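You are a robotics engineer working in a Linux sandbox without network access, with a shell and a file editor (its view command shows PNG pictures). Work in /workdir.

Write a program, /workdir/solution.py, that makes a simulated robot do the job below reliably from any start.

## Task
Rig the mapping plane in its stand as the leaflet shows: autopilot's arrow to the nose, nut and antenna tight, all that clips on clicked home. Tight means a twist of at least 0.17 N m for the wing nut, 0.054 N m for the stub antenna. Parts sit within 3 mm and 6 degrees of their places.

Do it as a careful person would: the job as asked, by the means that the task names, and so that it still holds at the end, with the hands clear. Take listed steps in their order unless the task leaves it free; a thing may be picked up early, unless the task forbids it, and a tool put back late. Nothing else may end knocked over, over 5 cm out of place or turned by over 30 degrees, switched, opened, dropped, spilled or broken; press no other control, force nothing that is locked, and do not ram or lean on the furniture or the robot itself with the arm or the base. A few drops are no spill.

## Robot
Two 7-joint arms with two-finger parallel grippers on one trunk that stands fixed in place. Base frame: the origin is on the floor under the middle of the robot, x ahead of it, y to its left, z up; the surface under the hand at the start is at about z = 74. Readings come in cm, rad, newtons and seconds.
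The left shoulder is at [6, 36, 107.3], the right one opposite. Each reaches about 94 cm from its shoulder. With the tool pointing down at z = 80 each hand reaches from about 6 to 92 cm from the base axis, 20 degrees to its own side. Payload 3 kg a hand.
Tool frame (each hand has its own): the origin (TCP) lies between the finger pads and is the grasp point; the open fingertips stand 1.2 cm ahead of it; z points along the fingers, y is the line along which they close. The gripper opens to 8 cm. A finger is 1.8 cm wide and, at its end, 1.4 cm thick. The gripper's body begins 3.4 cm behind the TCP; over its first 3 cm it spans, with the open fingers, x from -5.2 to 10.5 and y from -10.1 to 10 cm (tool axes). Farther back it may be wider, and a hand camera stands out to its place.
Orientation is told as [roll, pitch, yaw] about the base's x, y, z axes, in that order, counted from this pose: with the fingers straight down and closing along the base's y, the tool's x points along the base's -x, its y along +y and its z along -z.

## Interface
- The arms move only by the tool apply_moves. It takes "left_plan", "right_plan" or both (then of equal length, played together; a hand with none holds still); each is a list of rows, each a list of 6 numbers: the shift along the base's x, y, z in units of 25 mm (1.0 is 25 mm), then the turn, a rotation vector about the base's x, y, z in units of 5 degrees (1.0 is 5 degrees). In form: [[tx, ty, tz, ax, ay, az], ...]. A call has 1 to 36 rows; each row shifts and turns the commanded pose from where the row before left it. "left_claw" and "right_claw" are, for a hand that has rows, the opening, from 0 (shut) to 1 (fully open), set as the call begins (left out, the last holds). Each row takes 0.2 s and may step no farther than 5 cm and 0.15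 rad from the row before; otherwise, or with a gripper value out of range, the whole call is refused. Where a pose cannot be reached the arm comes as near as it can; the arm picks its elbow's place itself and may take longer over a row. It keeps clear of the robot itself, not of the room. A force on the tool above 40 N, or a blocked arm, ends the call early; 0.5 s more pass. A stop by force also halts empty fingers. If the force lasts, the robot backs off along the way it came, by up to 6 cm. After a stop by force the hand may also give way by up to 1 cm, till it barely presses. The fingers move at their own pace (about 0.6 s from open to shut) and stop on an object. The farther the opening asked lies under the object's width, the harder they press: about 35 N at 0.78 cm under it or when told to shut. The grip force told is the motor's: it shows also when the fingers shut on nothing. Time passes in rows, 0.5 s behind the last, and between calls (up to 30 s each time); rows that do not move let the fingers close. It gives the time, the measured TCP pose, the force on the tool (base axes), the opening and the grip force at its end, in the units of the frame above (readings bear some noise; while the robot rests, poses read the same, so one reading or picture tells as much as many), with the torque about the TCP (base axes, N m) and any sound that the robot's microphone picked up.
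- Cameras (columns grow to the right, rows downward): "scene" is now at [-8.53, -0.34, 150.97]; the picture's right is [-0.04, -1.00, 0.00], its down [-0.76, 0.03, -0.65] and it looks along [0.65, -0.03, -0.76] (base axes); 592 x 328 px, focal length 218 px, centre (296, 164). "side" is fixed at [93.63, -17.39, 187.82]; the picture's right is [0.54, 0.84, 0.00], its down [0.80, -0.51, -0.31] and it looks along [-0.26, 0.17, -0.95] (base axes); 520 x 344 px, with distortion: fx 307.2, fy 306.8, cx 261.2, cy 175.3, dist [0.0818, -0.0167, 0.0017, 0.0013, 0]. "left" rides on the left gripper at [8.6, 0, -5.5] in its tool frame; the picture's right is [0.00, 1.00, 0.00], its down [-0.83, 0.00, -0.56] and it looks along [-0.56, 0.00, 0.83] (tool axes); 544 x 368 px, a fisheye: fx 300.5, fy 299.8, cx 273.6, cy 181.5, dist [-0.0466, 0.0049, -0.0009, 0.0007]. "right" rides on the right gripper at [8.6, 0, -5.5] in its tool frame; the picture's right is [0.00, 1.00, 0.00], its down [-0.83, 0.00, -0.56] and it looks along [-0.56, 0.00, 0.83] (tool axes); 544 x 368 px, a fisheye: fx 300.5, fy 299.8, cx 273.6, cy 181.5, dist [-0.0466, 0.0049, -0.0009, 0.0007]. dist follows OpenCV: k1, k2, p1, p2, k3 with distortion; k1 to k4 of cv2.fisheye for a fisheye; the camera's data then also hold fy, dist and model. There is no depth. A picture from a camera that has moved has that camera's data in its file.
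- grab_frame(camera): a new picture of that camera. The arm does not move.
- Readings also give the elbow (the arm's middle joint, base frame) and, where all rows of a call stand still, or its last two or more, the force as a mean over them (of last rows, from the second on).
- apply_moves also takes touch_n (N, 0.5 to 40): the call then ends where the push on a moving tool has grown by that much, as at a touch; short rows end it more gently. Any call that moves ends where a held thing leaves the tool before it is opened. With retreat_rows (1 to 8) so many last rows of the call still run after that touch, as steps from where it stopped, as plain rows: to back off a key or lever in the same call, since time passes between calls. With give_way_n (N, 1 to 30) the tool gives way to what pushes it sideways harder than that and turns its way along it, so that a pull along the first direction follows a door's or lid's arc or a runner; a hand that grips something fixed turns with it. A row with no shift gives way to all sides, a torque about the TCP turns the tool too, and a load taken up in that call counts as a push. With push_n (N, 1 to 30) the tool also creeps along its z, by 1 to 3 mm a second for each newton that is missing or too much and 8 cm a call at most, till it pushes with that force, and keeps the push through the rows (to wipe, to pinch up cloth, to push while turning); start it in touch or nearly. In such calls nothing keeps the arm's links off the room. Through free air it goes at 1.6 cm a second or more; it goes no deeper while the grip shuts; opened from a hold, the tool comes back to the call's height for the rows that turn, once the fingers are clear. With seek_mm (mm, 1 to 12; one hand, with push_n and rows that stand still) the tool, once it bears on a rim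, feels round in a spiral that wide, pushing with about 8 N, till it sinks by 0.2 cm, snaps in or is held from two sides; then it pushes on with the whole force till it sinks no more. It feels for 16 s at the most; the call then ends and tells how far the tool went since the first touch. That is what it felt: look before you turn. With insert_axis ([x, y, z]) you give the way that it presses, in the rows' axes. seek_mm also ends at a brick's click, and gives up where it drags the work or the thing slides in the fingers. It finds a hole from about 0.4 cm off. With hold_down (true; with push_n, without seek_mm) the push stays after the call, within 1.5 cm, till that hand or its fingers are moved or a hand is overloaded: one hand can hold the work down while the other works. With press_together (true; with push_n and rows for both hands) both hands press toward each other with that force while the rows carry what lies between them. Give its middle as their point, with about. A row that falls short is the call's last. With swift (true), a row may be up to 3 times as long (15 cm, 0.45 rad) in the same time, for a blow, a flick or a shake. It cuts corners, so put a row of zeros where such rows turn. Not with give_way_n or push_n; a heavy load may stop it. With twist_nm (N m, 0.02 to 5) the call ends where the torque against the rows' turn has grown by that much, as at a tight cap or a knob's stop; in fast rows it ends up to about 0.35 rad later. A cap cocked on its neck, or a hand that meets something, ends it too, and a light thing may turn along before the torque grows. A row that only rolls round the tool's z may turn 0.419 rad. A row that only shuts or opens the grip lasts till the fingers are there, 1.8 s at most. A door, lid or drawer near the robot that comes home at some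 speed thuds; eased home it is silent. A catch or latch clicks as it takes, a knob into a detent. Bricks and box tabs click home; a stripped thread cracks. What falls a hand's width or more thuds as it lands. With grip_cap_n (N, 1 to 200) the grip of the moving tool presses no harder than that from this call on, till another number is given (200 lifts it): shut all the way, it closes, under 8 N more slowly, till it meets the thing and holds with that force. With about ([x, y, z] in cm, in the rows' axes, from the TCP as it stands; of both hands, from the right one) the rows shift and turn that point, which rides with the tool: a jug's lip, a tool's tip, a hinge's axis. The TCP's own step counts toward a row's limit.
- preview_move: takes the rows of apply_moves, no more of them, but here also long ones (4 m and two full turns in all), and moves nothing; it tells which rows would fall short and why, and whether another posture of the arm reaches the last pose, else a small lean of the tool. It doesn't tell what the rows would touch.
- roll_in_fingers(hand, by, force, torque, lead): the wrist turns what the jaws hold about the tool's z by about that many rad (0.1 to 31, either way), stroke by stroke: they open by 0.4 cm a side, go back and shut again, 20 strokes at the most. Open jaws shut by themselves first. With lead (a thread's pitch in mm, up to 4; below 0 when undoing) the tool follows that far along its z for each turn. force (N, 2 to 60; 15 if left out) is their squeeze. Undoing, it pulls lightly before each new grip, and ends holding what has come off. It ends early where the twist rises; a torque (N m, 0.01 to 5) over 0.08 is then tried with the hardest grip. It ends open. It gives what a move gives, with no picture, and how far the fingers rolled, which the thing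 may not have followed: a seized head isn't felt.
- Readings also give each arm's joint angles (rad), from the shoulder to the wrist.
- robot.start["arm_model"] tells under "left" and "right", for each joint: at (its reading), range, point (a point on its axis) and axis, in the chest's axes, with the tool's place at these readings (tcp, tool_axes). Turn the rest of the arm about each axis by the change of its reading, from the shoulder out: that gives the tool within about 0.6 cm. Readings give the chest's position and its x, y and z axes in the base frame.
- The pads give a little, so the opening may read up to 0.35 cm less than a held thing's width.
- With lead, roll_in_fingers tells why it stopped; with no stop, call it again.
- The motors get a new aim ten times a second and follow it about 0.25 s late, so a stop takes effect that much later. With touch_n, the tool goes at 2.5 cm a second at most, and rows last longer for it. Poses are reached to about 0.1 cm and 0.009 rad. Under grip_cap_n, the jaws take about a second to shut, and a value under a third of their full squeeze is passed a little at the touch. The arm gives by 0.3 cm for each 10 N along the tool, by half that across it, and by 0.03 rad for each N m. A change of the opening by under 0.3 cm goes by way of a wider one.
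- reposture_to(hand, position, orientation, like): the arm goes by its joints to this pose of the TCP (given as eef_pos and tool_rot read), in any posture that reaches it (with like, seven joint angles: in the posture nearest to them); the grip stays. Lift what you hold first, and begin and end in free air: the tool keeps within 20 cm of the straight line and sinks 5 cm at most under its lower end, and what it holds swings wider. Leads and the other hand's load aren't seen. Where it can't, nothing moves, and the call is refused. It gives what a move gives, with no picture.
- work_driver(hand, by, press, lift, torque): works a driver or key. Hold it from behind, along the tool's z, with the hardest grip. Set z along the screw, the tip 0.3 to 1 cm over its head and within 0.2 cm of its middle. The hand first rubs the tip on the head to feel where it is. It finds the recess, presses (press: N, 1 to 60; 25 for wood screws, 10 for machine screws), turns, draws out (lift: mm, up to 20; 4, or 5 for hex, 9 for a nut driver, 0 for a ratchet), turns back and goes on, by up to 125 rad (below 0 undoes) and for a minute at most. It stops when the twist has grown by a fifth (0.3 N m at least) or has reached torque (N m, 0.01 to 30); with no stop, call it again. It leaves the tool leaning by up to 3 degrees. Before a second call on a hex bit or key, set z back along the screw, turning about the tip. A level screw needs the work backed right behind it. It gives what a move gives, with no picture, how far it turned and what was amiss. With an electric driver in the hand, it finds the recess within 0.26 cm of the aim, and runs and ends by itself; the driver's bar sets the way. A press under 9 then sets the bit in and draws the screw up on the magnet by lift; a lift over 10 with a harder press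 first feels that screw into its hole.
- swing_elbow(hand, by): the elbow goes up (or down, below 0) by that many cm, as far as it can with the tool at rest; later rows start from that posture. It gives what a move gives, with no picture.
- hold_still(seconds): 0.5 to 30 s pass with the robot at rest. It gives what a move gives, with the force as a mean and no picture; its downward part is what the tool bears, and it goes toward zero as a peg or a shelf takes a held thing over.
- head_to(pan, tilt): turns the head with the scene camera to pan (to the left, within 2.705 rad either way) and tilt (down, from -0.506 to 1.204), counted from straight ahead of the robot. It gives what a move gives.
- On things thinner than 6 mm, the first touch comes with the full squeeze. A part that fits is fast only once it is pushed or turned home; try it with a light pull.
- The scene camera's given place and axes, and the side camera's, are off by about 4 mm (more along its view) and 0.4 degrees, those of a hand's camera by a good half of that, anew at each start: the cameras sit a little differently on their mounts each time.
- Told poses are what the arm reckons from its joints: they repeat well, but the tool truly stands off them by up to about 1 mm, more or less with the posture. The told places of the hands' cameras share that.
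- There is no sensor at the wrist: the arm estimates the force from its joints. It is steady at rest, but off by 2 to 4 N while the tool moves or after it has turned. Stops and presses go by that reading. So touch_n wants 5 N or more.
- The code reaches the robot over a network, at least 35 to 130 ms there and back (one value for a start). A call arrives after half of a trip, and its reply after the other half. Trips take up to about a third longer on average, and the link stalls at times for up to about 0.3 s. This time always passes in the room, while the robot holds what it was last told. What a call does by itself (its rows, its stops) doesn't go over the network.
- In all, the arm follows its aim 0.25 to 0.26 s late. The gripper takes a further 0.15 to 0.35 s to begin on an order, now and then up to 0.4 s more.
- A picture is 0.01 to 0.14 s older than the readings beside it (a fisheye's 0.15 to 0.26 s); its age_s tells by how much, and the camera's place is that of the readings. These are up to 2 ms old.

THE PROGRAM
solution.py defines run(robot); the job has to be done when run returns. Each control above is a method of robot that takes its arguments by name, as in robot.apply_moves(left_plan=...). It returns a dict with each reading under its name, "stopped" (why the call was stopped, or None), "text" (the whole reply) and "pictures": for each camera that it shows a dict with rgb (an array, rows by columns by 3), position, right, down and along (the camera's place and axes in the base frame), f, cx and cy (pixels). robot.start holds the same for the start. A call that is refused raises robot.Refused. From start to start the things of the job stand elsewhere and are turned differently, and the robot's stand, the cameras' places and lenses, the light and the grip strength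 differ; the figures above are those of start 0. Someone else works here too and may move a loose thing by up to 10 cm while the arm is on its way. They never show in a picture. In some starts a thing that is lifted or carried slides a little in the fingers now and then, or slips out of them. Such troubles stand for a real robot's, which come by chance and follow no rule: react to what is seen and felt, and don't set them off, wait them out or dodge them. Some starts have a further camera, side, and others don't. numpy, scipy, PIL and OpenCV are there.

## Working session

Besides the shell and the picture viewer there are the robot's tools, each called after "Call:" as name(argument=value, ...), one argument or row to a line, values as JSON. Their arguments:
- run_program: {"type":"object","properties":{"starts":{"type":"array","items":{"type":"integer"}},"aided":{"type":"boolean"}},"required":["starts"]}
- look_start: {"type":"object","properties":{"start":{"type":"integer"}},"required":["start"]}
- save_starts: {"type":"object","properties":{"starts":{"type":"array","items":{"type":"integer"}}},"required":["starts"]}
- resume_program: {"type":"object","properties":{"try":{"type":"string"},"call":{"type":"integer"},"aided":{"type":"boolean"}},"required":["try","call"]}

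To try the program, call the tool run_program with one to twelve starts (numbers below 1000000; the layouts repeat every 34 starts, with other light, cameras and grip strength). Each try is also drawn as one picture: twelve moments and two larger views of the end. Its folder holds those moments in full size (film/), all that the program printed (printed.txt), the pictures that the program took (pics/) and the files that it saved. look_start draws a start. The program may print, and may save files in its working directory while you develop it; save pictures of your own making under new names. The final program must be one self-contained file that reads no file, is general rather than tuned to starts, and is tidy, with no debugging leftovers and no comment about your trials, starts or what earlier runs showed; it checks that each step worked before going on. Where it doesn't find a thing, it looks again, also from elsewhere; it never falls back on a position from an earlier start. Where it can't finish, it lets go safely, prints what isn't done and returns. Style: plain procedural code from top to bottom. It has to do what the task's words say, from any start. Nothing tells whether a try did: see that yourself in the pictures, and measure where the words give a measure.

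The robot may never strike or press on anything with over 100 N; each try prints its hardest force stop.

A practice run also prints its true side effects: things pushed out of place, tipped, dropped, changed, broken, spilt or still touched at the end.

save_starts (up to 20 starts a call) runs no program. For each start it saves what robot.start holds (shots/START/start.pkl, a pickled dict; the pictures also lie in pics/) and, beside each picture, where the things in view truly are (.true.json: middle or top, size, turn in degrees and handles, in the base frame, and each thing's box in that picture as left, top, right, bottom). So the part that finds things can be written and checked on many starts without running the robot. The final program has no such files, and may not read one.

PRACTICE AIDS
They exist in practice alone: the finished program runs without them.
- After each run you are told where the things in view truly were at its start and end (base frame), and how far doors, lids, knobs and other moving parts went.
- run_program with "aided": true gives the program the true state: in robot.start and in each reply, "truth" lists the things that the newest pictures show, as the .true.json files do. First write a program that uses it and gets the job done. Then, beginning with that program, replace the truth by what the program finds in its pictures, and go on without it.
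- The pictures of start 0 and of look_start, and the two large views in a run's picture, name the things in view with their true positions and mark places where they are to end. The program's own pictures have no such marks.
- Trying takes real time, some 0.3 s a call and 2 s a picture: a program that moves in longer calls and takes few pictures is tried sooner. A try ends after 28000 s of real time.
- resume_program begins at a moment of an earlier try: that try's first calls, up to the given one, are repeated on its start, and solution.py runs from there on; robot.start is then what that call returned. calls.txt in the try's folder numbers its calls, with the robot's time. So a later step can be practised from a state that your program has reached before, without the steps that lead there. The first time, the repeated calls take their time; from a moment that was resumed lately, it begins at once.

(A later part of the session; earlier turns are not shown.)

```bash
cd /workdir && wc -l src/* && cat src/00_head.py src/10_geom.py src/20_models.py
```

```text
   19 src/00_head.py
  196 src/10_geom.py
  172 src/20_models.py
  199 src/30_edges.py
  192 src/40_search.py
  149 src/50_arms.py
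  438 src/60_plan.py
   62 src/70_job.py
  139 src/75_look.py
  194 src/80_handle.py
   86 src/90_run.py
 1846 total
"""Rig the mapping plane in its stand, in the order of the leaflet.

Every thing on the table has a model made of convex solids. The hand cameras
find the things by colour and fit the models to the edges in the pictures. A
planner picks a hand and a grip that clear everything else, each part is
measured in the fingers and against its seat before it goes in, and each seat
is checked afterwards. Lengths are in cm, angles in rad, poses are 4 x 4
matrices.
"""
import functools
import itertools
from types import SimpleNamespace as Record

import cv2
import numpy as np
from scipy.spatial import ConvexHull, KDTree
from scipy.spatial.transform import Rotation

cv2.setNumThreads(1)


# ---------------------------------------------------------------- poses

DEG = np.pi / 180
UP = np.array([0.0, 0.0, 1.0])
SAME = np.eye(4)


def shift(x=0.0, y=0.0, z=0.0):
    pose = np.eye(4)
    pose[:3, 3] = x, y, z
    return pose


def turn(x=0.0, y=0.0, z=0.0):
    pose = np.eye(4)
    pose[:3, :3] = cv2.Rodrigues(np.array([x, y, z], float))[0]
    return pose


def inverse(pose):
    back = np.eye(4)
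    back[:3, :3] = pose[:3, :3].T
    back[:3, 3] = -pose[:3, 3] @ pose[:3, :3]
    return back


def carry(pose, points):
    return np.asarray(points) @ pose[:3, :3].T + pose[:3, 3]


def raised(pose, height):
    return shift(z=height) @ pose


def heading(pose):
    return np.arctan2(pose[1, 0], pose[0, 0])


def lean(pose):
    return np.arccos(np.clip(pose[2, 2], -1, 1))


def turn_between(first, second):
    return Rotation.from_matrix(second[:3, :3] @ first[:3, :3].T).as_rotvec()


def turn_onto(way, goal):
    """The least turn that takes one direction to another."""
    axis = np.cross(way, goal) + [1e-12, 0, 0]
    return axis / length(axis) * np.arctan2(length(axis), np.dot(way, goal))


def nudged(pose, step, pivot):
    """The pose shifted by step[:3] and turned by step[3:] about the pivot."""
    return shift(*(pivot + step[:3])) @ turn(*step[3:]) @ shift(*-pivot) @ pose


def length(vectors):
    return np.linalg.norm(vectors, axis=-1)


def wrapped(angle):
    return (angle + np.pi) % (2 * np.pi) - np.pi


# ---------------------------------------------------------------- solids

TEAL, WHITE, GREY, BLACK, WOOD, ORANGE, RED, GREEN, BLUE, PURPLE = range(10)


def box(xs, ys, zs):
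    return np.array(list(itertools.product(xs, ys, zs)), float)


def span(half, middle=0.0):
    return middle - half, middle + half


def ring(x, y, z, radius, corners=16):
    angle = np.arange(corners) * 2 * np.pi / corners
    return np.stack([x + radius * np.cos(angle), y + radius * np.sin(angle), np.full(corners, z)], 1)


def post(x, y, profile, corners=16):
    """An upright round solid from (radius, z) pairs."""
    return np.vstack([ring(x, y, z, radius, corners) for radius, z in profile])


def rod(z, profile):
    """A round solid along x from (radius, x) pairs."""
    return post(0.0, z, profile)[:, [2, 0, 1]]


def mirrored(points):
    """The points and their mirror images across the x-z plane."""
    points = np.array(points, float)
    return np.vstack([points, points * [1, -1, 1]])


def oblong(xs, ys, z):
    return np.array([(xs[0], ys[0], z), (xs[1], ys[0], z), (xs[1], ys[1], z), (xs[0], ys[1], z)], float)


def rounded(half_x, half_y, radius, zs):
    """A block with rounded upright edges."""
    return np.vstack([ring(x, y, z, radius)[[k % 16 for k in range(4 * side, 4 * side + 5)]] for z in zs
                      for side, (x, y, _) in enumerate(-oblong(span(half_x - radius), span(half_y - radius), 0))])


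def cover(corners, spacing):
    """Points spread over a triangle, no farther apart than the spacing."""
    a, b, c = np.roll(corners, -np.argmin(length(np.roll(corners, -1, 0) - corners)), 0)
    levels = np.linspace(0, 1, int(max(length(a - c), length(b - c)) / spacing) + 2)
    counts = (levels * length(a - b) / spacing).astype(int) + 2
    across = (np.arange(counts.sum()) - np.repeat(np.cumsum(counts) - counts, counts)) / np.repeat(counts - 1, counts)
    return c + np.repeat(levels, counts)[:, None] * (a - c + across[:, None] * (b - a))


def thinned(points, spacing):
    """Indices of one point from each cube of the given size."""
    cells = np.round(points / spacing).astype(np.int64) + 4096
    return np.unique(cells @ [1, 8192, 8192 ** 2], return_index=True)[1]


def spread_out(points, count):
    """Indices of so many points, each as far as can be from those before it."""
    chosen, distance = [], length(points - points.mean(0)) + 1e3
    for _ in range(count):
        chosen.append(distance.argmax() if distance.max() > 0 else len(chosen) % len(points))
        distance = np.minimum(distance, length(points - points[chosen[-1]]))
    return np.array(chosen, int)


def make_model(solids, marks=(), spacing=0.2):
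    """Faces, edge points and surface points of a thing.

    solids are (colour, corner points) of convex pieces; marks are (colour
    around it, anticlockwise outline) of holes in faces that look up.
    """
    corners = np.vstack([points for _, points in list(solids) + list(marks)])
    planes, edges, skin, first = [], [], [], 0
    for colour, points in solids:
        hull = ConvexHull(points)
        normals = hull.equations[:, :3]
        planes.append(np.unique(hull.equations.round(4), axis=0))
        for face, triangle in enumerate(hull.simplices):
            dots = cover(points[triangle], 0.19)
            skin.append(np.hstack([dots, np.tile([*normals[face], colour], (len(dots), 1))]).astype(np.float32))
            for corner, other in enumerate(hull.neighbors[face]):
                if other > face and normals[face] @ normals[other] < 0.9999:
                    edges.append([*(first + np.delete(triangle, corner)), colour, *normals[face], *normals[other]])
        first += len(points)
    for colour, points in marks:
        for k, point in enumerate(points):
            inward = np.cross(UP, point - points[k - 1])
            edges.append([first + (k - 1) % len(points), first + k, colour, *UP, *inward / length(inward)])
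        first += len(points)
    edges, skin = np.array(edges), np.vstack(skin)
    skin = skin[thinned(skin[:, :3], 0.15)]
    ends = edges[:, :2].astype(int)
    sides = corners[ends[:, 1]] - corners[ends[:, 0]]
    counts = np.ceil(length(sides) / spacing).astype(int)
    edge = np.repeat(np.arange(len(edges)), counts)
    part = (np.arange(len(edge)) - (np.cumsum(counts) - counts)[edge] + 0.5) / counts[edge]
    middle = (corners.min(0) + corners.max(0)) / 2
    return Record(
        corners=corners, middle=middle, radius=length(corners - middle).max(),
        planes=np.vstack(planes).astype(np.float32), first_planes=np.cumsum([0] + [len(p) for p in planes[:-1]]),
        edge_points=corners[ends[edge, 0]] + part[:, None] * sides[edge], edge_ways=sides[edge],
        edge_faces=edges[edge, 3:].reshape(-1, 2, 3), edge_colours=edges[edge, 2].astype(int),
        edge_lengths=(length(sides) / counts)[edge],
        edge_ends=ends[edge], edge_part=part,  # DEV
        skin=skin[:, :3], skin_normals=skin[:, 3:6], skin_colours=skin[:, 6].astype(int),
        skin_picks=np.random.default_rng(0).permutation(len(skin))[:700])


def hidden_by(model, pose, points, eye, margin):
    """Which points the model, grown by the margin, hides from the eye."""
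    back = inverse(pose)
    points, eye = carry(back, points), carry(back, eye)
    rays = eye - points
    along = np.clip(((model.middle - points) * rays).sum(1) / (rays * rays).sum(1), 0, 1)
    near = length(points + along[:, None] * rays - model.middle) < model.radius + max(margin, 0)
    hidden = np.zeros(len(points), bool)
    if near.any():
        offsets = model.planes[:, 3:] - np.float32(margin)
        at_point = model.planes[:, :3] @ points[near].astype(np.float32).T + offsets
        drop = at_point - (model.planes[:, :3] @ eye.astype(np.float32)[:, None] + offsets)
        drop[np.abs(drop) < 1e-6] = 1e-6
        crossing = at_point / drop
        enter = np.maximum.reduceat(np.where(drop > 0, crossing, 0), model.first_planes)
        leave = np.minimum.reduceat(np.where(drop < 0, crossing, 1), model.first_planes)
        hidden[near] = (np.maximum(enter, 0) < np.minimum(leave, 1)).any(0)
    return hidden


# ---------------------------------------------------------------- the kit
# Each part is drawn as it sits on the plane: x to the tail, z up, its foot at z = 0.

def fuselage_shape():
    bay, deck, half = 6.12e0, 8.42e0, 2.99e0
    front, step, back, belly = -18.98e0, -4.98e0, 5.05e0, 3.05e0
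    tail = 7.85e0
    solids = [(WHITE, box((front, step), span(half), (belly, bay))),
              (WHITE, mirrored([(step, half, belly), (step, half, deck), (back, half, belly), (back, half, deck),
                                (10.09e0, 0.42e0, deck), (10.31e0, 1.02e0, 6.68e0)])),
              (ORANGE, mirrored([(front, 2.59e0, 8.53e0), (front, 3.03e0, 8.1), (front, 2.87e0, belly),
                                 (-20.74e0, 1.92e0, 7.60e0), (-20.52e0, 2.34e0, 3.6), (-21.56e0, 1.32e0, 6.52e0),
                                 (-21.82e0, 1.42e0, 4.3), (-22.30e0, 0.5, 5.4)])),
              (BLACK, rod(6.94e0, [(0.58e0, 10.3), (0.56e0, 13.6)])),
              (GREY, box((13.53e0, 18.47e0), span(1.17e0), (6.24e0, tail)))]
    socket, base, stud, pin, pin_top = 7.80e0, 0.81e0, 0.24e0, 0.29e0, 10.49e0
    solids += [(GREY, post(socket, 0, [(base, deck), (base, 8.65e0)])),
               (WOOD, post(socket, 0, [(0.31e0, 8.6), (0.21e0, 9.53e0)])),
               (GREY, post(0, 0, [(stud, deck), (stud, 11.54e0)]))]
    pins = [(x, y, deck, pin_top, pin) for x in span(2.50e0) for y in span(1.80e0)]
    pins += [(x, 0, tail, 9.84e0, 0.23e0) for x in span(1.25e0, 16.05e0)]
    pins += [(x, y, bay, 6.70e0, 0.18e0) for x in span(5.00e0, -11.99e0) for y in span(2.15e0)]
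    solids += [(GREY, post(x, y, [(radius, foot), (radius, top - 0.15), (radius - 0.08, top)]))
               for x, y, foot, top, radius in pins]
    bays = [(-15.61e0, 2.63e0, 1.71e0), (-10.90e0, 1.62e0, 1.92e0), (-7.35e0, 1.47e0, 1.58e0)]
    return solids, [(WHITE, oblong(span(long, x), span(wide), bay)) for x, long, wide in bays], 0.3


def stand_shape():
    board, bar = 0.50e0, span(1.58e0, -0.19e0)
    solids = [box((-22.84e0, 19.40e0), span(3.98e0), (0, board)), box(bar, span(27.46e0), (0, board)),
              box((-22.75e0, -22.07e0), span(1.17e0), (board, 5.71e0)), box((15.03e0, 19.30e0), span(1.18e0), (board, 6.11e0))]
    solids += [box(bar, span(0.58e0, side * y), (board, 8.48e0)) for y in (10.99e0, 25.97e0) for side in (1, -1)]
    solids += [box(span(0.88e0, x), (side * 3.05, side * 3.78e0), (board, 4.08e0)) for x in (-15.48e0, 2.00e0)
               for side in (1, -1)]
    return [(WOOD, solid) for solid in solids], [], 0.7


def leaflet_shape():
    return [(WHITE, mirrored([(0, 21.0e0, 0), (14.85e0, 21.0e0, 25.7e0), (14.85, 21.0, 0)]))], [], 1.0


def rest_shape():
    solids = [box(span(0.68e0, x), span(3.39e0), (0, 1.50e0)) for x in span(9.0e0)]
    return [(WOOD, solid) for solid in solids + [box(span(9.0), span(0.79e0), (0, 0.41e0))]], [], 0.5


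def wing_shape(side, band):
    root, tip, top = 3.20e0, 28.00e0, 2.12e0
    inner = np.array([(-4.42e0, 0.29e0), (-4.0, 0.91e0), (-3.2, 1.11e0), (-1.8, 1.30e0), (0, 1.13e0), (2.0, 0.80e0),
                      (4.42e0, 0.12e0), (-4.07e0, 0)])
    outer = np.array([(-3.20e0, 0.19e0), (-3.2, 0.35e0), (-2.5, 0.82e0), (-1.4, 0.97e0), (0, 0.90e0), (1.6, 0.63e0),
                      (3.59e0, 0.12e0), (-3.04e0, 0)])
    stations = [root, 19.99e0, 23.97e0, tip]
    ribs = [np.insert(inner + (outer - inner) * (y - root) / (tip - root), 1, side * y, axis=1) for y in stations]
    solids = [(colour, np.vstack(ribs[k:k + 2])) for k, colour in enumerate((WHITE, band, WHITE))]
    block = 1.14e0
    solids.append((GREY, box(span(4.20e0), (side * 0.49e0, side * root), (0, block))))
    marks = [(GREY, ring(x, side * 1.8, block, 0.31e0)) for x in span(2.50e0)]
    wall, gap = 0.34e0, 0.12e0
    for x, y, long, wide in ((-0.60e0, 9.21e0, 1.8, 0.8), (-0.61e0, 16.49e0, 1.15, 0.6), (-0.61e0, 26.57e0, 1.99e0, 0.6)):
        solids.append((GREY, box(span(long + wall, x), span(wide + wall, side * y), (0.4, top))))
        marks.append((GREY, oblong(span(long + gap, x), span(wide + gap, side * y), top)))
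    return solids, marks, 0.35


def battery_shape():
    return [(BLUE, box(span(2.56e0), span(1.57e0), (0, 3.31e0)))], [], 0.2


def camera_shape():
    return [(BLACK, box(span(1.47e0), span(1.76e0), (0, 3.31e0)))], [], 0.2


def autopilot_shape():
    top, point, base, half = 3.23e0, -1.15e0, 0.30e0, 0.93e0
    arrow = [(x, y, z) for x, y in ((point, 0), (base, half), (base, -half)) for z in (top - 0.05, top + 0.04)]
    return [(PURPLE, box(span(1.36e0), span(1.47e0), (0, top))), (WHITE, np.array(arrow))], [], 0.15


def hatch_shape():
    top, peg = 2.30e0, 0.22
    return [(ORANGE, box(span(6.88e0), span(2.77e0), (0, top))),
            (GREY, post(-0.02e0, 0, [(peg, top), (peg, 3.3)]))], [], 0.3


def gps_shape():
    radius = 1.56e0
    return [(BLACK, post(0, 0, [(radius, 0), (radius, 1.24e0), (1.2, 1.30e0), (0.5, 1.40e0)], 32))], [], 0.2


def clamp_shape():
    top = 0.80e0
    holes = [(0, 0)] + [(x, y) for x in span(2.50e0) for y in span(1.80e0)]
    return ([(BLACK, rounded(3.81e0, 2.70e0, 0.82e0, (0, top)))],
            [(BLACK, ring(x, y, top, 0.41e0, 12)) for x, y in holes], 0.25)


def nut_shape():
    radius, top = 1.23e0, 1.49e0
    return ([(RED, post(0, 0, [(0.80e0, 0), (radius, 0.38e0), (radius, top)], 24))],
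            [(RED, ring(0, 0, top, 0.27e0, 12))], 0.2)


def servo_shape():
    top = 2.34e0
    return [(BLUE, box(span(1.12e0), span(0.59e0), (0, top))),
            (WHITE, box(span(0.97e0, -0.01e0), span(0.20e0), (2.55, 2.7)))], [], 0.12


def pod_shape():
    axis, body = 2.17, 1.2
    solids = [(WHITE, rod(axis, [(1.04, -4.02), (body, -3.45), (body, 1.19), (0.39, 3.19)])),
              (GREY, box(span(1.76), span(0.77), (0, 1.2))),
              (BLACK, rod(axis, [(0.93, -4.05), (0.93, -4.83)])),
              (BLUE, rod(axis, [(0.93, -4.8), (0.93, -5.21)])),
              (ORANGE, rod(axis, [(0.76, -5.15), (0.62, -5.85), (0.08, -6.67)]))]
    blade = np.array([(0, 0.6, 0.3), (0, 0.6, -0.3), (0.18, 2.3, 0.56), (-0.18, 2.3, -0.56),
                      (0.07, 4.0, 0.42), (-0.07, 4.0, -0.42), (0, 5.05, 0.08), (0, 5.05, -0.08)])
    solids += [(BLACK, blade * [1, side, side] + [-5.49, 0, axis]) for side in (1, -1)]
    return solids, [], 0.2


def blade_shape(foot, edge, half):
    """A grey foot with an orange blade on it."""
    return [(GREY, foot), (ORANGE, mirrored([(x, half, z) for x, z in edge]))], [], 0.18


def winglet_shape():
    foot, top = 0.91e0, 5.33e0
    return blade_shape(box(span(1.95e0), span(0.58e0), (0, foot)),
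                       [(-1.94e0, foot), (1.94e0, foot), (2.74e0, top), (0.76e0, top)], 0.25e0)


def fin_shape():
    foot, top = 1.39e0, 8.10e0
    return blade_shape(rounded(2.38e0, 0.89e0, 0.40e0, (0, foot)),
                       [(-2.05e0, foot), (2.24e0, foot), (2.78e0, top), (0.62e0, top)], 0.30e0)


def tailplane_shape():
    top = 0.8
    edge = [(-2.55e0, 1.39e0), (-0.24e0, 8.8), (2.46e0, 8.8)]
    return ([(WHITE, mirrored([(x, y, z) for x, y in edge for z in (0, top)]))],
            [(WHITE, ring(x, 0, top, 0.34e0, 12)) for x in span(1.25)], 0.3)


def antenna_shape():
    collar, shoulder = 0.84e0, 1.13e0
    return [(WOOD, post(0, 0, [(collar, 0), (collar, shoulder)])),
            (BLACK, post(0, 0, [(0.59e0, shoulder), (0.59e0, 3.5), (0.39e0, 5.85e0), (0.34e0, 6.0)]))], [], 0.18


# The gripper, in the tool's frame; a finger's inner face lies at y = 0.

def finger_shape():
    pad, heel = 0.94, -0.51
    outline = [(side * x, z) for x, z in ((0.85, heel), (0.82, 0.98), (0.61, 1.2)) for side in (1, -1)]
    return [(BLACK, np.array([(x, y, z) for x, z in outline for y in (0, pad)])),
            (WHITE, np.array([(x, y, z) for x, z in outline for y in (pad, 1.43)])),
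            (WHITE, np.vstack([box(span(0.86), (0.79, 1.54), [heel]), box(span(1.03), (1.73, 2.5), [-2.2])])),
            (WHITE, box(span(1.05), (1.14, 2.48), (-3.6, -2.27)))], [], 0.12


SHAPES = {"fuselage": fuselage_shape(), "stand": stand_shape(), "leaflet": leaflet_shape(), "rest": rest_shape(),
          "green wing": wing_shape(1, GREEN), "red wing": wing_shape(-1, RED), "battery": battery_shape(),
          "camera": camera_shape(), "autopilot": autopilot_shape(), "hatch": hatch_shape(), "gps": gps_shape(),
          "clamp": clamp_shape(), "nut": nut_shape(), "servo": servo_shape(), "pod": pod_shape(),
          "winglet": winglet_shape(), "fin": fin_shape(), "tailplane": tailplane_shape(),
          "antenna": antenna_shape(), "finger": finger_shape()}
```

```bash
cd /workdir && cat src/30_edges.py src/40_search.py
```

```text
MODELS = {kind: make_model(*shape) for kind, shape in SHAPES.items()}


# ---------------------------------------------------------------- pictures

MOUNT = np.array([[0, -0.8266, -0.5628, 8.565], [1, 0, 0, 0], [0, -0.5628, 0.8266, -5.40], [0, 0, 0, 1]])


def project(view, points):
    """Pixels of points in a fisheye view; view.pose has the axes right, down and along."""
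    local = (points - view.pose[:3, 3].astype(points.dtype)) @ view.pose[:3, :3].astype(points.dtype)
    x, y = local[..., 0], local[..., 1]
    radius = np.sqrt(x * x + y * y) + 1e-9
    angle = np.arctan2(radius, local[..., 2])
    square = np.minimum(angle * angle, 1.7)
    fx, fy, cx, cy, k1, k2, k3, k4 = view.lens
    scale = angle * (1 + square * (k1 + square * (k2 + square * (k3 + square * k4)))) / radius
    return np.stack([fx * scale * x + cx, fy * scale * y + cy], -1)


def in_picture(view, pixels, border):
    rows, columns = view.image.shape[:2]
    u, v = pixels[..., 0] - columns / 2, pixels[..., 1] - rows / 2
    return ((np.abs(u) < columns / 2 - border) & (np.abs(v) < rows / 2 - border)
            & (u * u + v * v < (1.01 * view.lens[0] - border) ** 2))


def sample(image, pixels):
    flat = pixels.reshape(len(pixels), -1, 2).astype(np.float32)
    values = cv2.remap(image, flat, None, cv2.INTER_LINEAR, borderMode=cv2.BORDER_REPLICATE)
    return values.reshape(pixels.shape[:-1] + image.shape[2:])


def changed(record, **values):
    return Record(**{**vars(record), **values})


def finger_poses(opening):
    return [shift(y=opening / 2), turn(z=np.pi) @ shift(y=opening / 2)]


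def in_sight(view, points, others, border=4):
    """Which points are in the picture, with neither the gripper nor one of the other things before them."""
    x, _, z = ((points - view.pose[:3, 3]) @ view.tool[:3, :3]).T
    seen = in_picture(view, project(view, points), border) & (z > -0.35 * x)
    fingers = [("finger", view.tool @ pose) for pose in view.fingers]
    for kind, pose in fingers + view.load + list(others):
        seen[seen] = ~hidden_by(MODELS[kind], pose, points[seen], view.pose[:3, 3], 0.07 * (kind == "finger") - 0.02)
    return seen


# ---------------------------------------------------------------- colours

# A row of weights for each paint, and a last one for the room. They apply to the
# terms up to second order of brightness and two hues, taken against the table's colour.
PAINTS = np.array([
    [6.1, 3.0, -10.4, -4.3, -1.1, -1.6, 1.8, 0.4, -7.1, -1.5],
    [1.1, 2.4, 4.0, -7.6, 1.0, -0.1, 2.0, -5.1, 0.2, -7.1],
    [0.8, -4.6, 2.0, 7.3, -0.6, 1.7, 1.4, 1.3, -4.4, 1.4],
    [1.1, -2.8, -0.8, 5.2, 2.0, -0.3, 0.3, 2.1, -1.5, 3.1],
    [1.3, -1.0, -1.7, -10.8, 0.1, -0.7, -0.3, -4.4, -3.9, -1.5],
    [-3.8, -2.1, 3.7, -0.2, -1.7, 0.1, 0.7, 2.7, 0.2, 2.6],
    [-4.7, -0.3, 2.6, 2.1, 0.6, 0.5, -0.6, 6.0, 2.5, -1.9],
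    [1.0, 2.8, -4.7, -12.5, -0.6, 0.3, -3.4, -5.9, 3.5, 1.4],
    [0.4, 2.1, -2.3, 12.7, 1.9, -0.6, -1.2, 1.7, 0.2, 2.9],
    [-3.4, -0.1, 2.5, 7.9, 1.9, 2.8, -2.2, 2.7, 8.0, 4.9],
    [0.1, 0.6, 5.0, 0.2, -3.5, -2.1, 1.4, -1.4, 2.2, -4.3]])


def table_colour(image):
    """The colour of the teal table in a picture, as the measure of its light and colour cast."""
    pixels = cv2.resize(image, None, fx=0.25, fy=0.25, interpolation=cv2.INTER_AREA).reshape(-1, 3) + 1.0
    red, green, blue = np.log(pixels).T
    teal = (green > 3.8) & (np.abs(blue - green - 0.03) < 0.22) & (np.abs(green - red - 0.42) < 0.23)
    return np.median(pixels[teal], 0) if teal.sum() > 200 else np.median(pixels, 0) * [0.6, 0.85, 0.85]


def colour_terms(rgb, table):
    red, green, blue = np.moveaxis(np.log((rgb + 10.0) / (table + 10.0)).astype(np.float32), -1, 0)
    axes = [np.ones_like(red), (red + green + blue) / 3, 2 * (red - green), 3 * (blue - green)]
    return np.stack([a * b for a, b in itertools.combinations_with_replacement(axes, 2)], -1)


def paint_odds(view, rgb):
    """How well each paint suits each colour, from 0 to 1 for the best."""
    scores = colour_terms(rgb, view.table) @ PAINTS.T.astype(np.float32)
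    return np.exp(scores - scores.max(-1, keepdims=True))


def likeness(view, rgb, paints):
    return np.take_along_axis(paint_odds(view, rgb), paints[..., None], -1)[..., 0]


# ---------------------------------------------------------------- fitting models to edges

def edge_cues(view, kind, pose, others, reach):
    """For each visible edge point of the model, the nearest steps of colour across it.

    Gives the points, how many pixels each moves across its edge per cm, and the
    offsets (px) and strengths of up to three steps within reach.
    """
    model = MODELS[kind]
    eye = carry(inverse(pose), view.pose[:3, 3])
    facing = np.einsum("nfi,ni->nf", model.edge_faces, eye - model.edge_points) > 0
    outline = facing[:, 0] != facing[:, 1]
    sharp = (model.edge_faces[:, 0] * model.edge_faces[:, 1]).sum(1) < 0.6
    index = np.flatnonzero(outline | (sharp & facing.all(1)))
    index = index[in_sight(view, carry(pose, model.edge_points[index]), others)]
    index = index[~hidden_by(model, SAME, model.edge_points[index], eye, -0.012)]
    if len(index) < 6:
        return None
    points = carry(pose, model.edge_points[index])
    pixels = project(view, points)
    motion = (project(view, points[:, None] + 0.01 * np.eye(3)) - pixels[:, None]) / 0.01
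    ways = model.edge_ways[index] @ pose[:3, :3].T
    along = np.einsum("ni,nij->nj", ways / length(ways)[:, None], motion)
    extent = length(along) * model.edge_lengths[index]
    along /= length(along)[:, None] + 1e-9
    across = along[:, ::-1] * [1, -1]
    pull = np.einsum("nij,nj->ni", motion, across)
    outward = np.where((pull * (model.edge_faces[index].sum(1) @ pose[:3, :3].T)).sum(1) < 0, -1, 1)[:, None]
    across, pull = across * outward, pull * outward

    steps = np.arange(-reach - 3.0, reach + 3.5)
    line = pixels[:, None] + steps[:, None] * across[:, None]
    image = view.image.astype(np.float32)
    profile = sum(sample(image, line + k * along[:, None]) for k in (-1.3, 0, 1.3)) / 3
    slope = length(profile[:, 2:] - profile[:, :-2])
    before, here, after = slope[:, 1:-3], slope[:, 2:-2], slope[:, 3:-1]
    inside, outside = profile[:, 1:-5], profile[:, 5:-1]
    contrast = (here / (7 + 0.10 * np.minimum(length(inside), length(outside)))) ** 2
    strength = np.where((here >= before) & (here > after), contrast / (1 + contrast), 0)
    best = np.argsort(-strength, axis=1)[:, :4]
    rows = np.arange(len(index))[:, None]
    before, here, after = before[rows, best], here[rows, best], after[rows, best]
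    offsets = steps[3:-3][best] + np.clip(0.5 * (after - before) / (2 * here - before - after + 1e-6), -0.5, 0.5)
    colours = model.edge_colours[index][:, None]
    own = likeness(view, inside[rows, best], colours)
    beyond = likeness(view, outside[rows, best], colours)
    return Record(points=points, pull=pull, offsets=offsets, strength=strength[rows, best], own=own, beyond=beyond,
                  index=index, pixels=pixels, across=across,  # DEV
                  outline=outline[index], weight=np.minimum(extent / 4, 1))


def solve_cues(cues, slopes, spread, bias, blur):
    """The step that best lays the edges on their steps of colour.

    slopes tells how each edge point moves with the unknowns; these are expected
    within the spread of -bias. The match narrows from blur pixels to under one.
    """
    offsets = np.vstack([cue.offsets for cue in cues])
    strength = np.vstack([cue.strength * (0.15 + 0.85 * cue.own) for cue in cues])
    weight = np.concatenate([cue.weight * min(0.5, 60 / cue.weight.sum()) for cue in cues])
    prior = 1 / np.asarray(spread, float) ** 2
    step = np.zeros(len(prior))
    for width in np.repeat(np.geomspace(max(blur, 0.8), 0.8, 5), 3):
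        misses = offsets - (slopes @ step)[:, None]
        match = strength * np.exp(-0.5 * (misses / width) ** 2)
        match *= (weight / (match.sum(1) + 0.2) / width ** 2)[:, None]
        information = (slopes.T * match.sum(1)) @ slopes + np.diag(prior)
        step = np.linalg.solve(information, slopes.T @ (match * offsets).sum(1) - prior * bias)
    return step, information


def fit_pose(views, kind, pose, spread, others=(), reaches=(8, 4, 3), loose=0.03, expected=None):
    """The pose that lays the model's edges on the pictures.

    spread is how far it may lie from the expected pose (along and about x, y, z);
    loose is how far each view may stand off its told place.
    """
    middle = MODELS[kind].middle
    expected = pose if expected is None else expected
    for reach in reaches:
        cues = [cue for cue in (edge_cues(view, kind, pose, others, reach) for view in views) if cue]
        if not cues:
            break
        pivot = carry(pose, middle)
        slopes = np.vstack([np.hstack([cue.pull, np.cross(cue.points - pivot, cue.pull)]
                                      + [cue.pull * (cue is other) for other in cues]) for cue in cues])
        bias = np.r_[pivot - carry(expected, middle), turn_between(expected, pose), np.zeros(3 * len(cues))]
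        step, _ = solve_cues(cues, slopes, np.r_[spread, np.full(3 * len(cues), loose)], bias, reach / 2.5)
        pose = nudged(pose, step[:6], pivot)
    return pose


def fit_mount(views, mount):
    """Where the camera really sits on its hand, from the finger pads in its own pictures."""
    moved = np.zeros(3)
    for reach in (20, 12, 6, 3, 3):
        cues = []
        for view in views:
            own = changed(view, tool=SAME, pose=shift(*moved) @ mount, fingers=[])
            for finger, other in (view.fingers, view.fingers[::-1]):
                cues.append(edge_cues(own, "finger", finger, [("finger", other)], reach))
        cues = [cue for cue in cues if cue]
        for cue in cues:
            cue.weight = cue.weight * (cue.points[:, 2] > -1.5)
        moved += solve_cues(cues, -np.vstack([cue.pull for cue in cues]), [0.3] * 3, moved, reach / 2.5)[0]
    return shift(*moved) @ mount


def agreement(views, kind, pose, others=()):
    """How well the pictures show the thing at this pose, from 0 to 1, by its outline and its paints."""
    model = MODELS[kind]
    picks = model.skin_picks
    drawn, outline = 0.0, 1.5
    painted, counted = np.zeros(len(PAINTS)), np.zeros(len(PAINTS))
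    for view in views:
        cue = edge_cues(view, kind, pose, others, 3)
        if not cue:
            continue
        slack = 1.0 + 0.04 * length(cue.pull)[:, None]
        match = (cue.strength * (0.4 + 0.6 * cue.own) * np.exp(-0.5 * (cue.offsets / slack) ** 2)).max(1)
        drawn += (cue.weight * np.minimum(1.5 * match, 1))[cue.outline].sum()
        outline += cue.weight[cue.outline].sum()
        eye = carry(inverse(pose), view.pose[:3, 3])
        rays = eye - model.skin[picks]
        seen = picks[(rays * model.skin_normals[picks]).sum(1) > 0.25 * length(rays)]
        seen = seen[~hidden_by(model, SAME, model.skin[seen], eye, -0.012)]
        seen = seen[in_sight(view, carry(pose, model.skin[seen]), others)]
        if len(seen):
            paints = model.skin_colours[seen]
            rgb = sample(view.image, project(view, carry(pose, model.skin[seen])))
            painted += np.bincount(paints, likeness(view, rgb, paints), len(PAINTS))
            counted += np.bincount(paints, minlength=len(PAINTS))
    shares = np.sqrt(counted + 1e-9)
    return drawn / outline * (painted / shares).sum() / shares.sum()


# ---------------------------------------------------------------- finding things by their paints

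CELL, LAYER, LAYERS = 0.4, 0.7, 13


def paint_volume(views, low, high, table):
    """For a grid over the table, the mean odds of each paint in the pictures that show a cell."""
    xs, ys = (np.arange(low[k], high[k], CELL, dtype=np.float32) for k in (0, 1))
    points = np.stack(np.meshgrid(xs, ys, np.float32(table), indexing="ij"), -1)[:, :, 0]
    sums = np.zeros((LAYERS, len(xs), len(ys), len(PAINTS) + 1), np.uint16)
    for view in views:
        odds = paint_odds(view, cv2.resize(view.image, None, fx=0.5, fy=0.5, interpolation=cv2.INTER_AREA))
        odds = np.dstack([odds, np.ones_like(odds[..., 0])])
        free = np.ones(odds.shape[:2], np.uint8)
        for finger in view.fingers:
            for _, corners in SHAPES["finger"][0]:
                outline = project(view, carry(view.tool @ finger, corners)) / 2
                cv2.fillConvexPoly(free, cv2.convexHull(outline.round().astype(np.int32)), 0)
        odds *= free[..., None]
        for layer in range(LAYERS):
            points[..., 2] = table + layer * LAYER
            pixels = project(view, points)
            rays = points - view.pose[:3, 3].astype(np.float32)
            weight = 1500 * in_picture(view, pixels, 8) * (rays[..., 2] ** 2 / (rays * rays).sum(-1)) ** 1.5
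            sums[layer] += (sample(odds, pixels / 2 - 0.25) * weight[..., None]).astype(np.uint16)
    odds = np.array([(255.0 * layer[..., :-1] / (layer[..., -1:] + 30.0)).astype(np.uint8) for layer in sums])
    bare = cv2.morphologyEx((odds[0, ..., TEAL] > 160).astype(np.uint8), cv2.MORPH_OPEN, np.ones((5, 5), np.uint8))
    top = np.zeros_like(bare)
    if bare.any():
        cv2.fillConvexPoly(top, cv2.convexHull(cv2.findNonZero(bare)), 1)
    return Record(odds=np.ascontiguousarray(odds.transpose(3, 0, 1, 2)), corner=np.array([*low, table]), top=top)


def stencil(kind, resting):
    """Points just inside the thing that show their paint, and points beside it that must not."""
    model = MODELS[kind]
    points, normals = carry(resting, model.skin), model.skin_normals @ resting[:3, :3].T
    low = points[:, 2] < LAYER * (LAYERS - 0.5) - 0.2
    picks = np.random.default_rng(0).permutation(np.flatnonzero(low & (normals[:, 2] > -0.3)))[:600]
    picks = picks[~hidden_by(model, resting, points[picks] + 0.1 * normals[picks], 1000 * UP, 0)]
    paints = model.skin_colours[picks]
    beside = (points[picks, None] + ring(0, 0, 0, 0.75, 8)).reshape(-1, 3)
    plan = KDTree(points[thinned(points * [1, 1, 0], 0.2), :2])
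    outside = np.flatnonzero(plan.query(beside[:, :2])[0] > 0.68)
    outside = outside[spread_out(beside[outside], 40)]
    groups = [picks[paints == paint] for paint in set(paints)]
    share = 80 / sum(len(group) ** 0.7 for group in groups)
    inside = np.concatenate([group[spread_out(points[group], int(share * len(group) ** 0.7))] for group in groups])
    return (points[inside] - 0.2 * normals[inside], model.skin_colours[inside]), (beside[outside], paints[outside // 8])


def likely_poses(volume, kind, resting, count):
    """The places and headings at which the thing, resting that way up, best suits the paints seen."""
    groups = stencil(kind, resting)
    middle = groups[0][0].mean(0) * [1, 1, 0]
    radius = length((groups[1][0] - middle)[:, :2]).max()
    pad = int(radius / CELL) + 2
    size = volume.top.shape
    padded = {paint: np.pad(volume.odds[paint], ((0, 0), (pad, pad), (pad, pad)))
              for paint in set(groups[0][1]) | set(groups[1][1])}
    best, headings = np.full(size, -1.0, np.float32), np.zeros(size, np.float32)
    for angle in np.linspace(0, 2 * np.pi, 4 * int(np.clip(2 * radius, 5, 28)), endpoint=False):
        score = np.zeros(size, np.float32)
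        for (points, paints), weight in zip(groups, (1.0, -0.6)):
            cells = np.round(carry(turn(z=angle), points - middle) / [CELL, CELL, LAYER]).astype(int) + [pad, pad, 0]
            total = np.zeros(size, np.uint16)
            for (i, j, layer), paint in zip(cells, paints):
                total += padded[paint][max(layer, 0), i:i + size[0], j:j + size[1]]
            score += total * np.float32(weight / 255 / len(points))
        headings[score > best] = angle
        best = np.maximum(best, score)
    poses, best = [], best * volume.top
    while len(poses) < count and best.max() > 0.12:
        i, j = np.unravel_index(best.argmax(), size)
        poses.append(shift(*volume.corner + [i * CELL, j * CELL, 0]) @ turn(z=headings[i, j])
                     @ shift(*-middle) @ resting)
        cv2.circle(best, (int(j), int(i)), int(np.clip(0.5 * radius, 1.5, 3.0) / CELL), -1.0, -1)
    return poses


def strike_out(volume, kind, pose):
    """Take a found thing's paints out of the volume, so that nothing else is seen in them."""
    model = MODELS[kind]
    cells = np.round((carry(pose, model.skin) - volume.corner)[:, :2] / CELL).astype(int)
    within = ((cells >= 0) & (cells < volume.top.shape)).all(1)
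    for paint in set(model.skin_colours):
        covered = np.zeros(volume.top.shape, np.uint8)
        covered[tuple(cells[within & (model.skin_colours == paint)].T)] = 1
        volume.odds[paint] *= 1 - cv2.dilate(covered, np.ones((3, 3), np.uint8))


def resting(kind, pose, down):
    """The pose tipped about the thing's middle till that direction of the thing points down, and stood on z = 0."""
    model = MODELS[kind]
    pose = nudged(pose, np.r_[0, 0, 0, turn_onto(pose[:3, :3] @ down, -UP)], carry(pose, model.middle))
    return raised(pose, -carry(pose, model.corners)[:, 2].min())


# The directions of a part that may point down after a fall.
SIDES, TOP = [(0, 1, 0), (1, 0, 0), (0, -1, 0), (-1, 0, 0)], [(0, 0, 1)]
FALLEN = {**dict.fromkeys(("battery", "camera", "autopilot", "hatch", "servo", "gps", "nut"), SIDES + TOP),
          **dict.fromkeys(("winglet", "fin"), [(0, 1, 0.08), (0, -1, 0.08)]),
          **dict.fromkeys(("pod", "green wing", "red wing"), TOP), "antenna": [(0, 1, 0.1), (0, -1, 0.1)]}
LATHED = ("gps", "nut", "antenna")


def at_rest(kind, pose):
    """How the part settles on z = 0 from this pose."""
    return resting(kind, pose, min([-UP, *FALLEN.get(kind, ())], key=lambda down: pose[2, :3] @ down))


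FLAT = [1.0, 1.0, 0.08, 0.01, 0.01, 0.3]
LOOSE = [1.0, 1.0, 1.0, 0.25, 0.25, 0.3]
LOOK_ALIKE = {"autopilot": (90, 180, 270), "camera": (90,), "winglet": (180,), "fin": (180,), "tailplane": (180,)}


def best_views(views, kind, pose, others, count):
    """The views that show most of the thing."""
    model = MODELS[kind]
    points = carry(pose, model.skin[model.skin_picks[::5]])
    worth = [in_sight(view, points, others).sum() / length(points - view.pose[:3, 3]).mean() ** 2 for view in views]
    return [views[k] for k in np.argsort(worth)[::-1][:count] if worth[k] > 0]


def near_to(others, kind, pose, distance=8.0):
    middle = carry(pose, MODELS[kind].middle)
    return [(other, place) for other, place in others if length(carry(place, MODELS[other].middle) - middle)
            < MODELS[kind].radius + MODELS[other].radius + distance]


def settle(views, kind, pose, others):
    """The best fit from a rough pose, with the poses that look like it tried too, and its agreement."""
    others = near_to(others, kind, pose)
    views = best_views(views, kind, pose, others, 4)
    if kind.endswith("wing"):
        starts = [raised(pose, 1.0) @ turn(y=tilt * DEG) for tilt in (0, -16, 16)]
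        fits = [fit_pose(views, kind, start, LOOSE, others, (14, 10, 6, 3)) for start in starts]
    else:
        first = fit_pose(views, kind, pose, FLAT, others, (8, 5, 3))
        starts = [first @ turn(z=angle * DEG) for angle in LOOK_ALIKE.get(kind, ())]
        fits = [first] + [fit_pose(views, kind, start, FLAT, others, (8, 5, 3)) for start in starts]
    return max(((agreement(views, kind, fit, others), fit) for fit in fits), key=lambda pair: pair[0])


def find(views, volume, kind, count, others):
    """Poses of up to so many things of a kind, besides the known others."""
    fits = []
    for start in likely_poses(volume, kind, SAME, count + 6):
        fits.append(settle(views, kind, start, others))
        fits.sort(key=lambda pair: -pair[0])
        middles = np.array([carry(pose, MODELS[kind].middle) for _, pose in fits])
        fits = [fit for k, fit in enumerate(fits) if (length(middles[:k] - middles[k]) > 0.6 * MODELS[kind].radius).all()]
        if sum(score > 0.6 for score, _ in fits) >= count:
            break
    DEBUG[kind] = [round(float(f[0]), 2) for f in fits]  # DEV
    poses = [pose for score, pose in fits[:count] if score > 0.35]
    for pose in poses:
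        strike_out(volume, kind, pose)
    return poses


DEBUG = {}  # DEV
```

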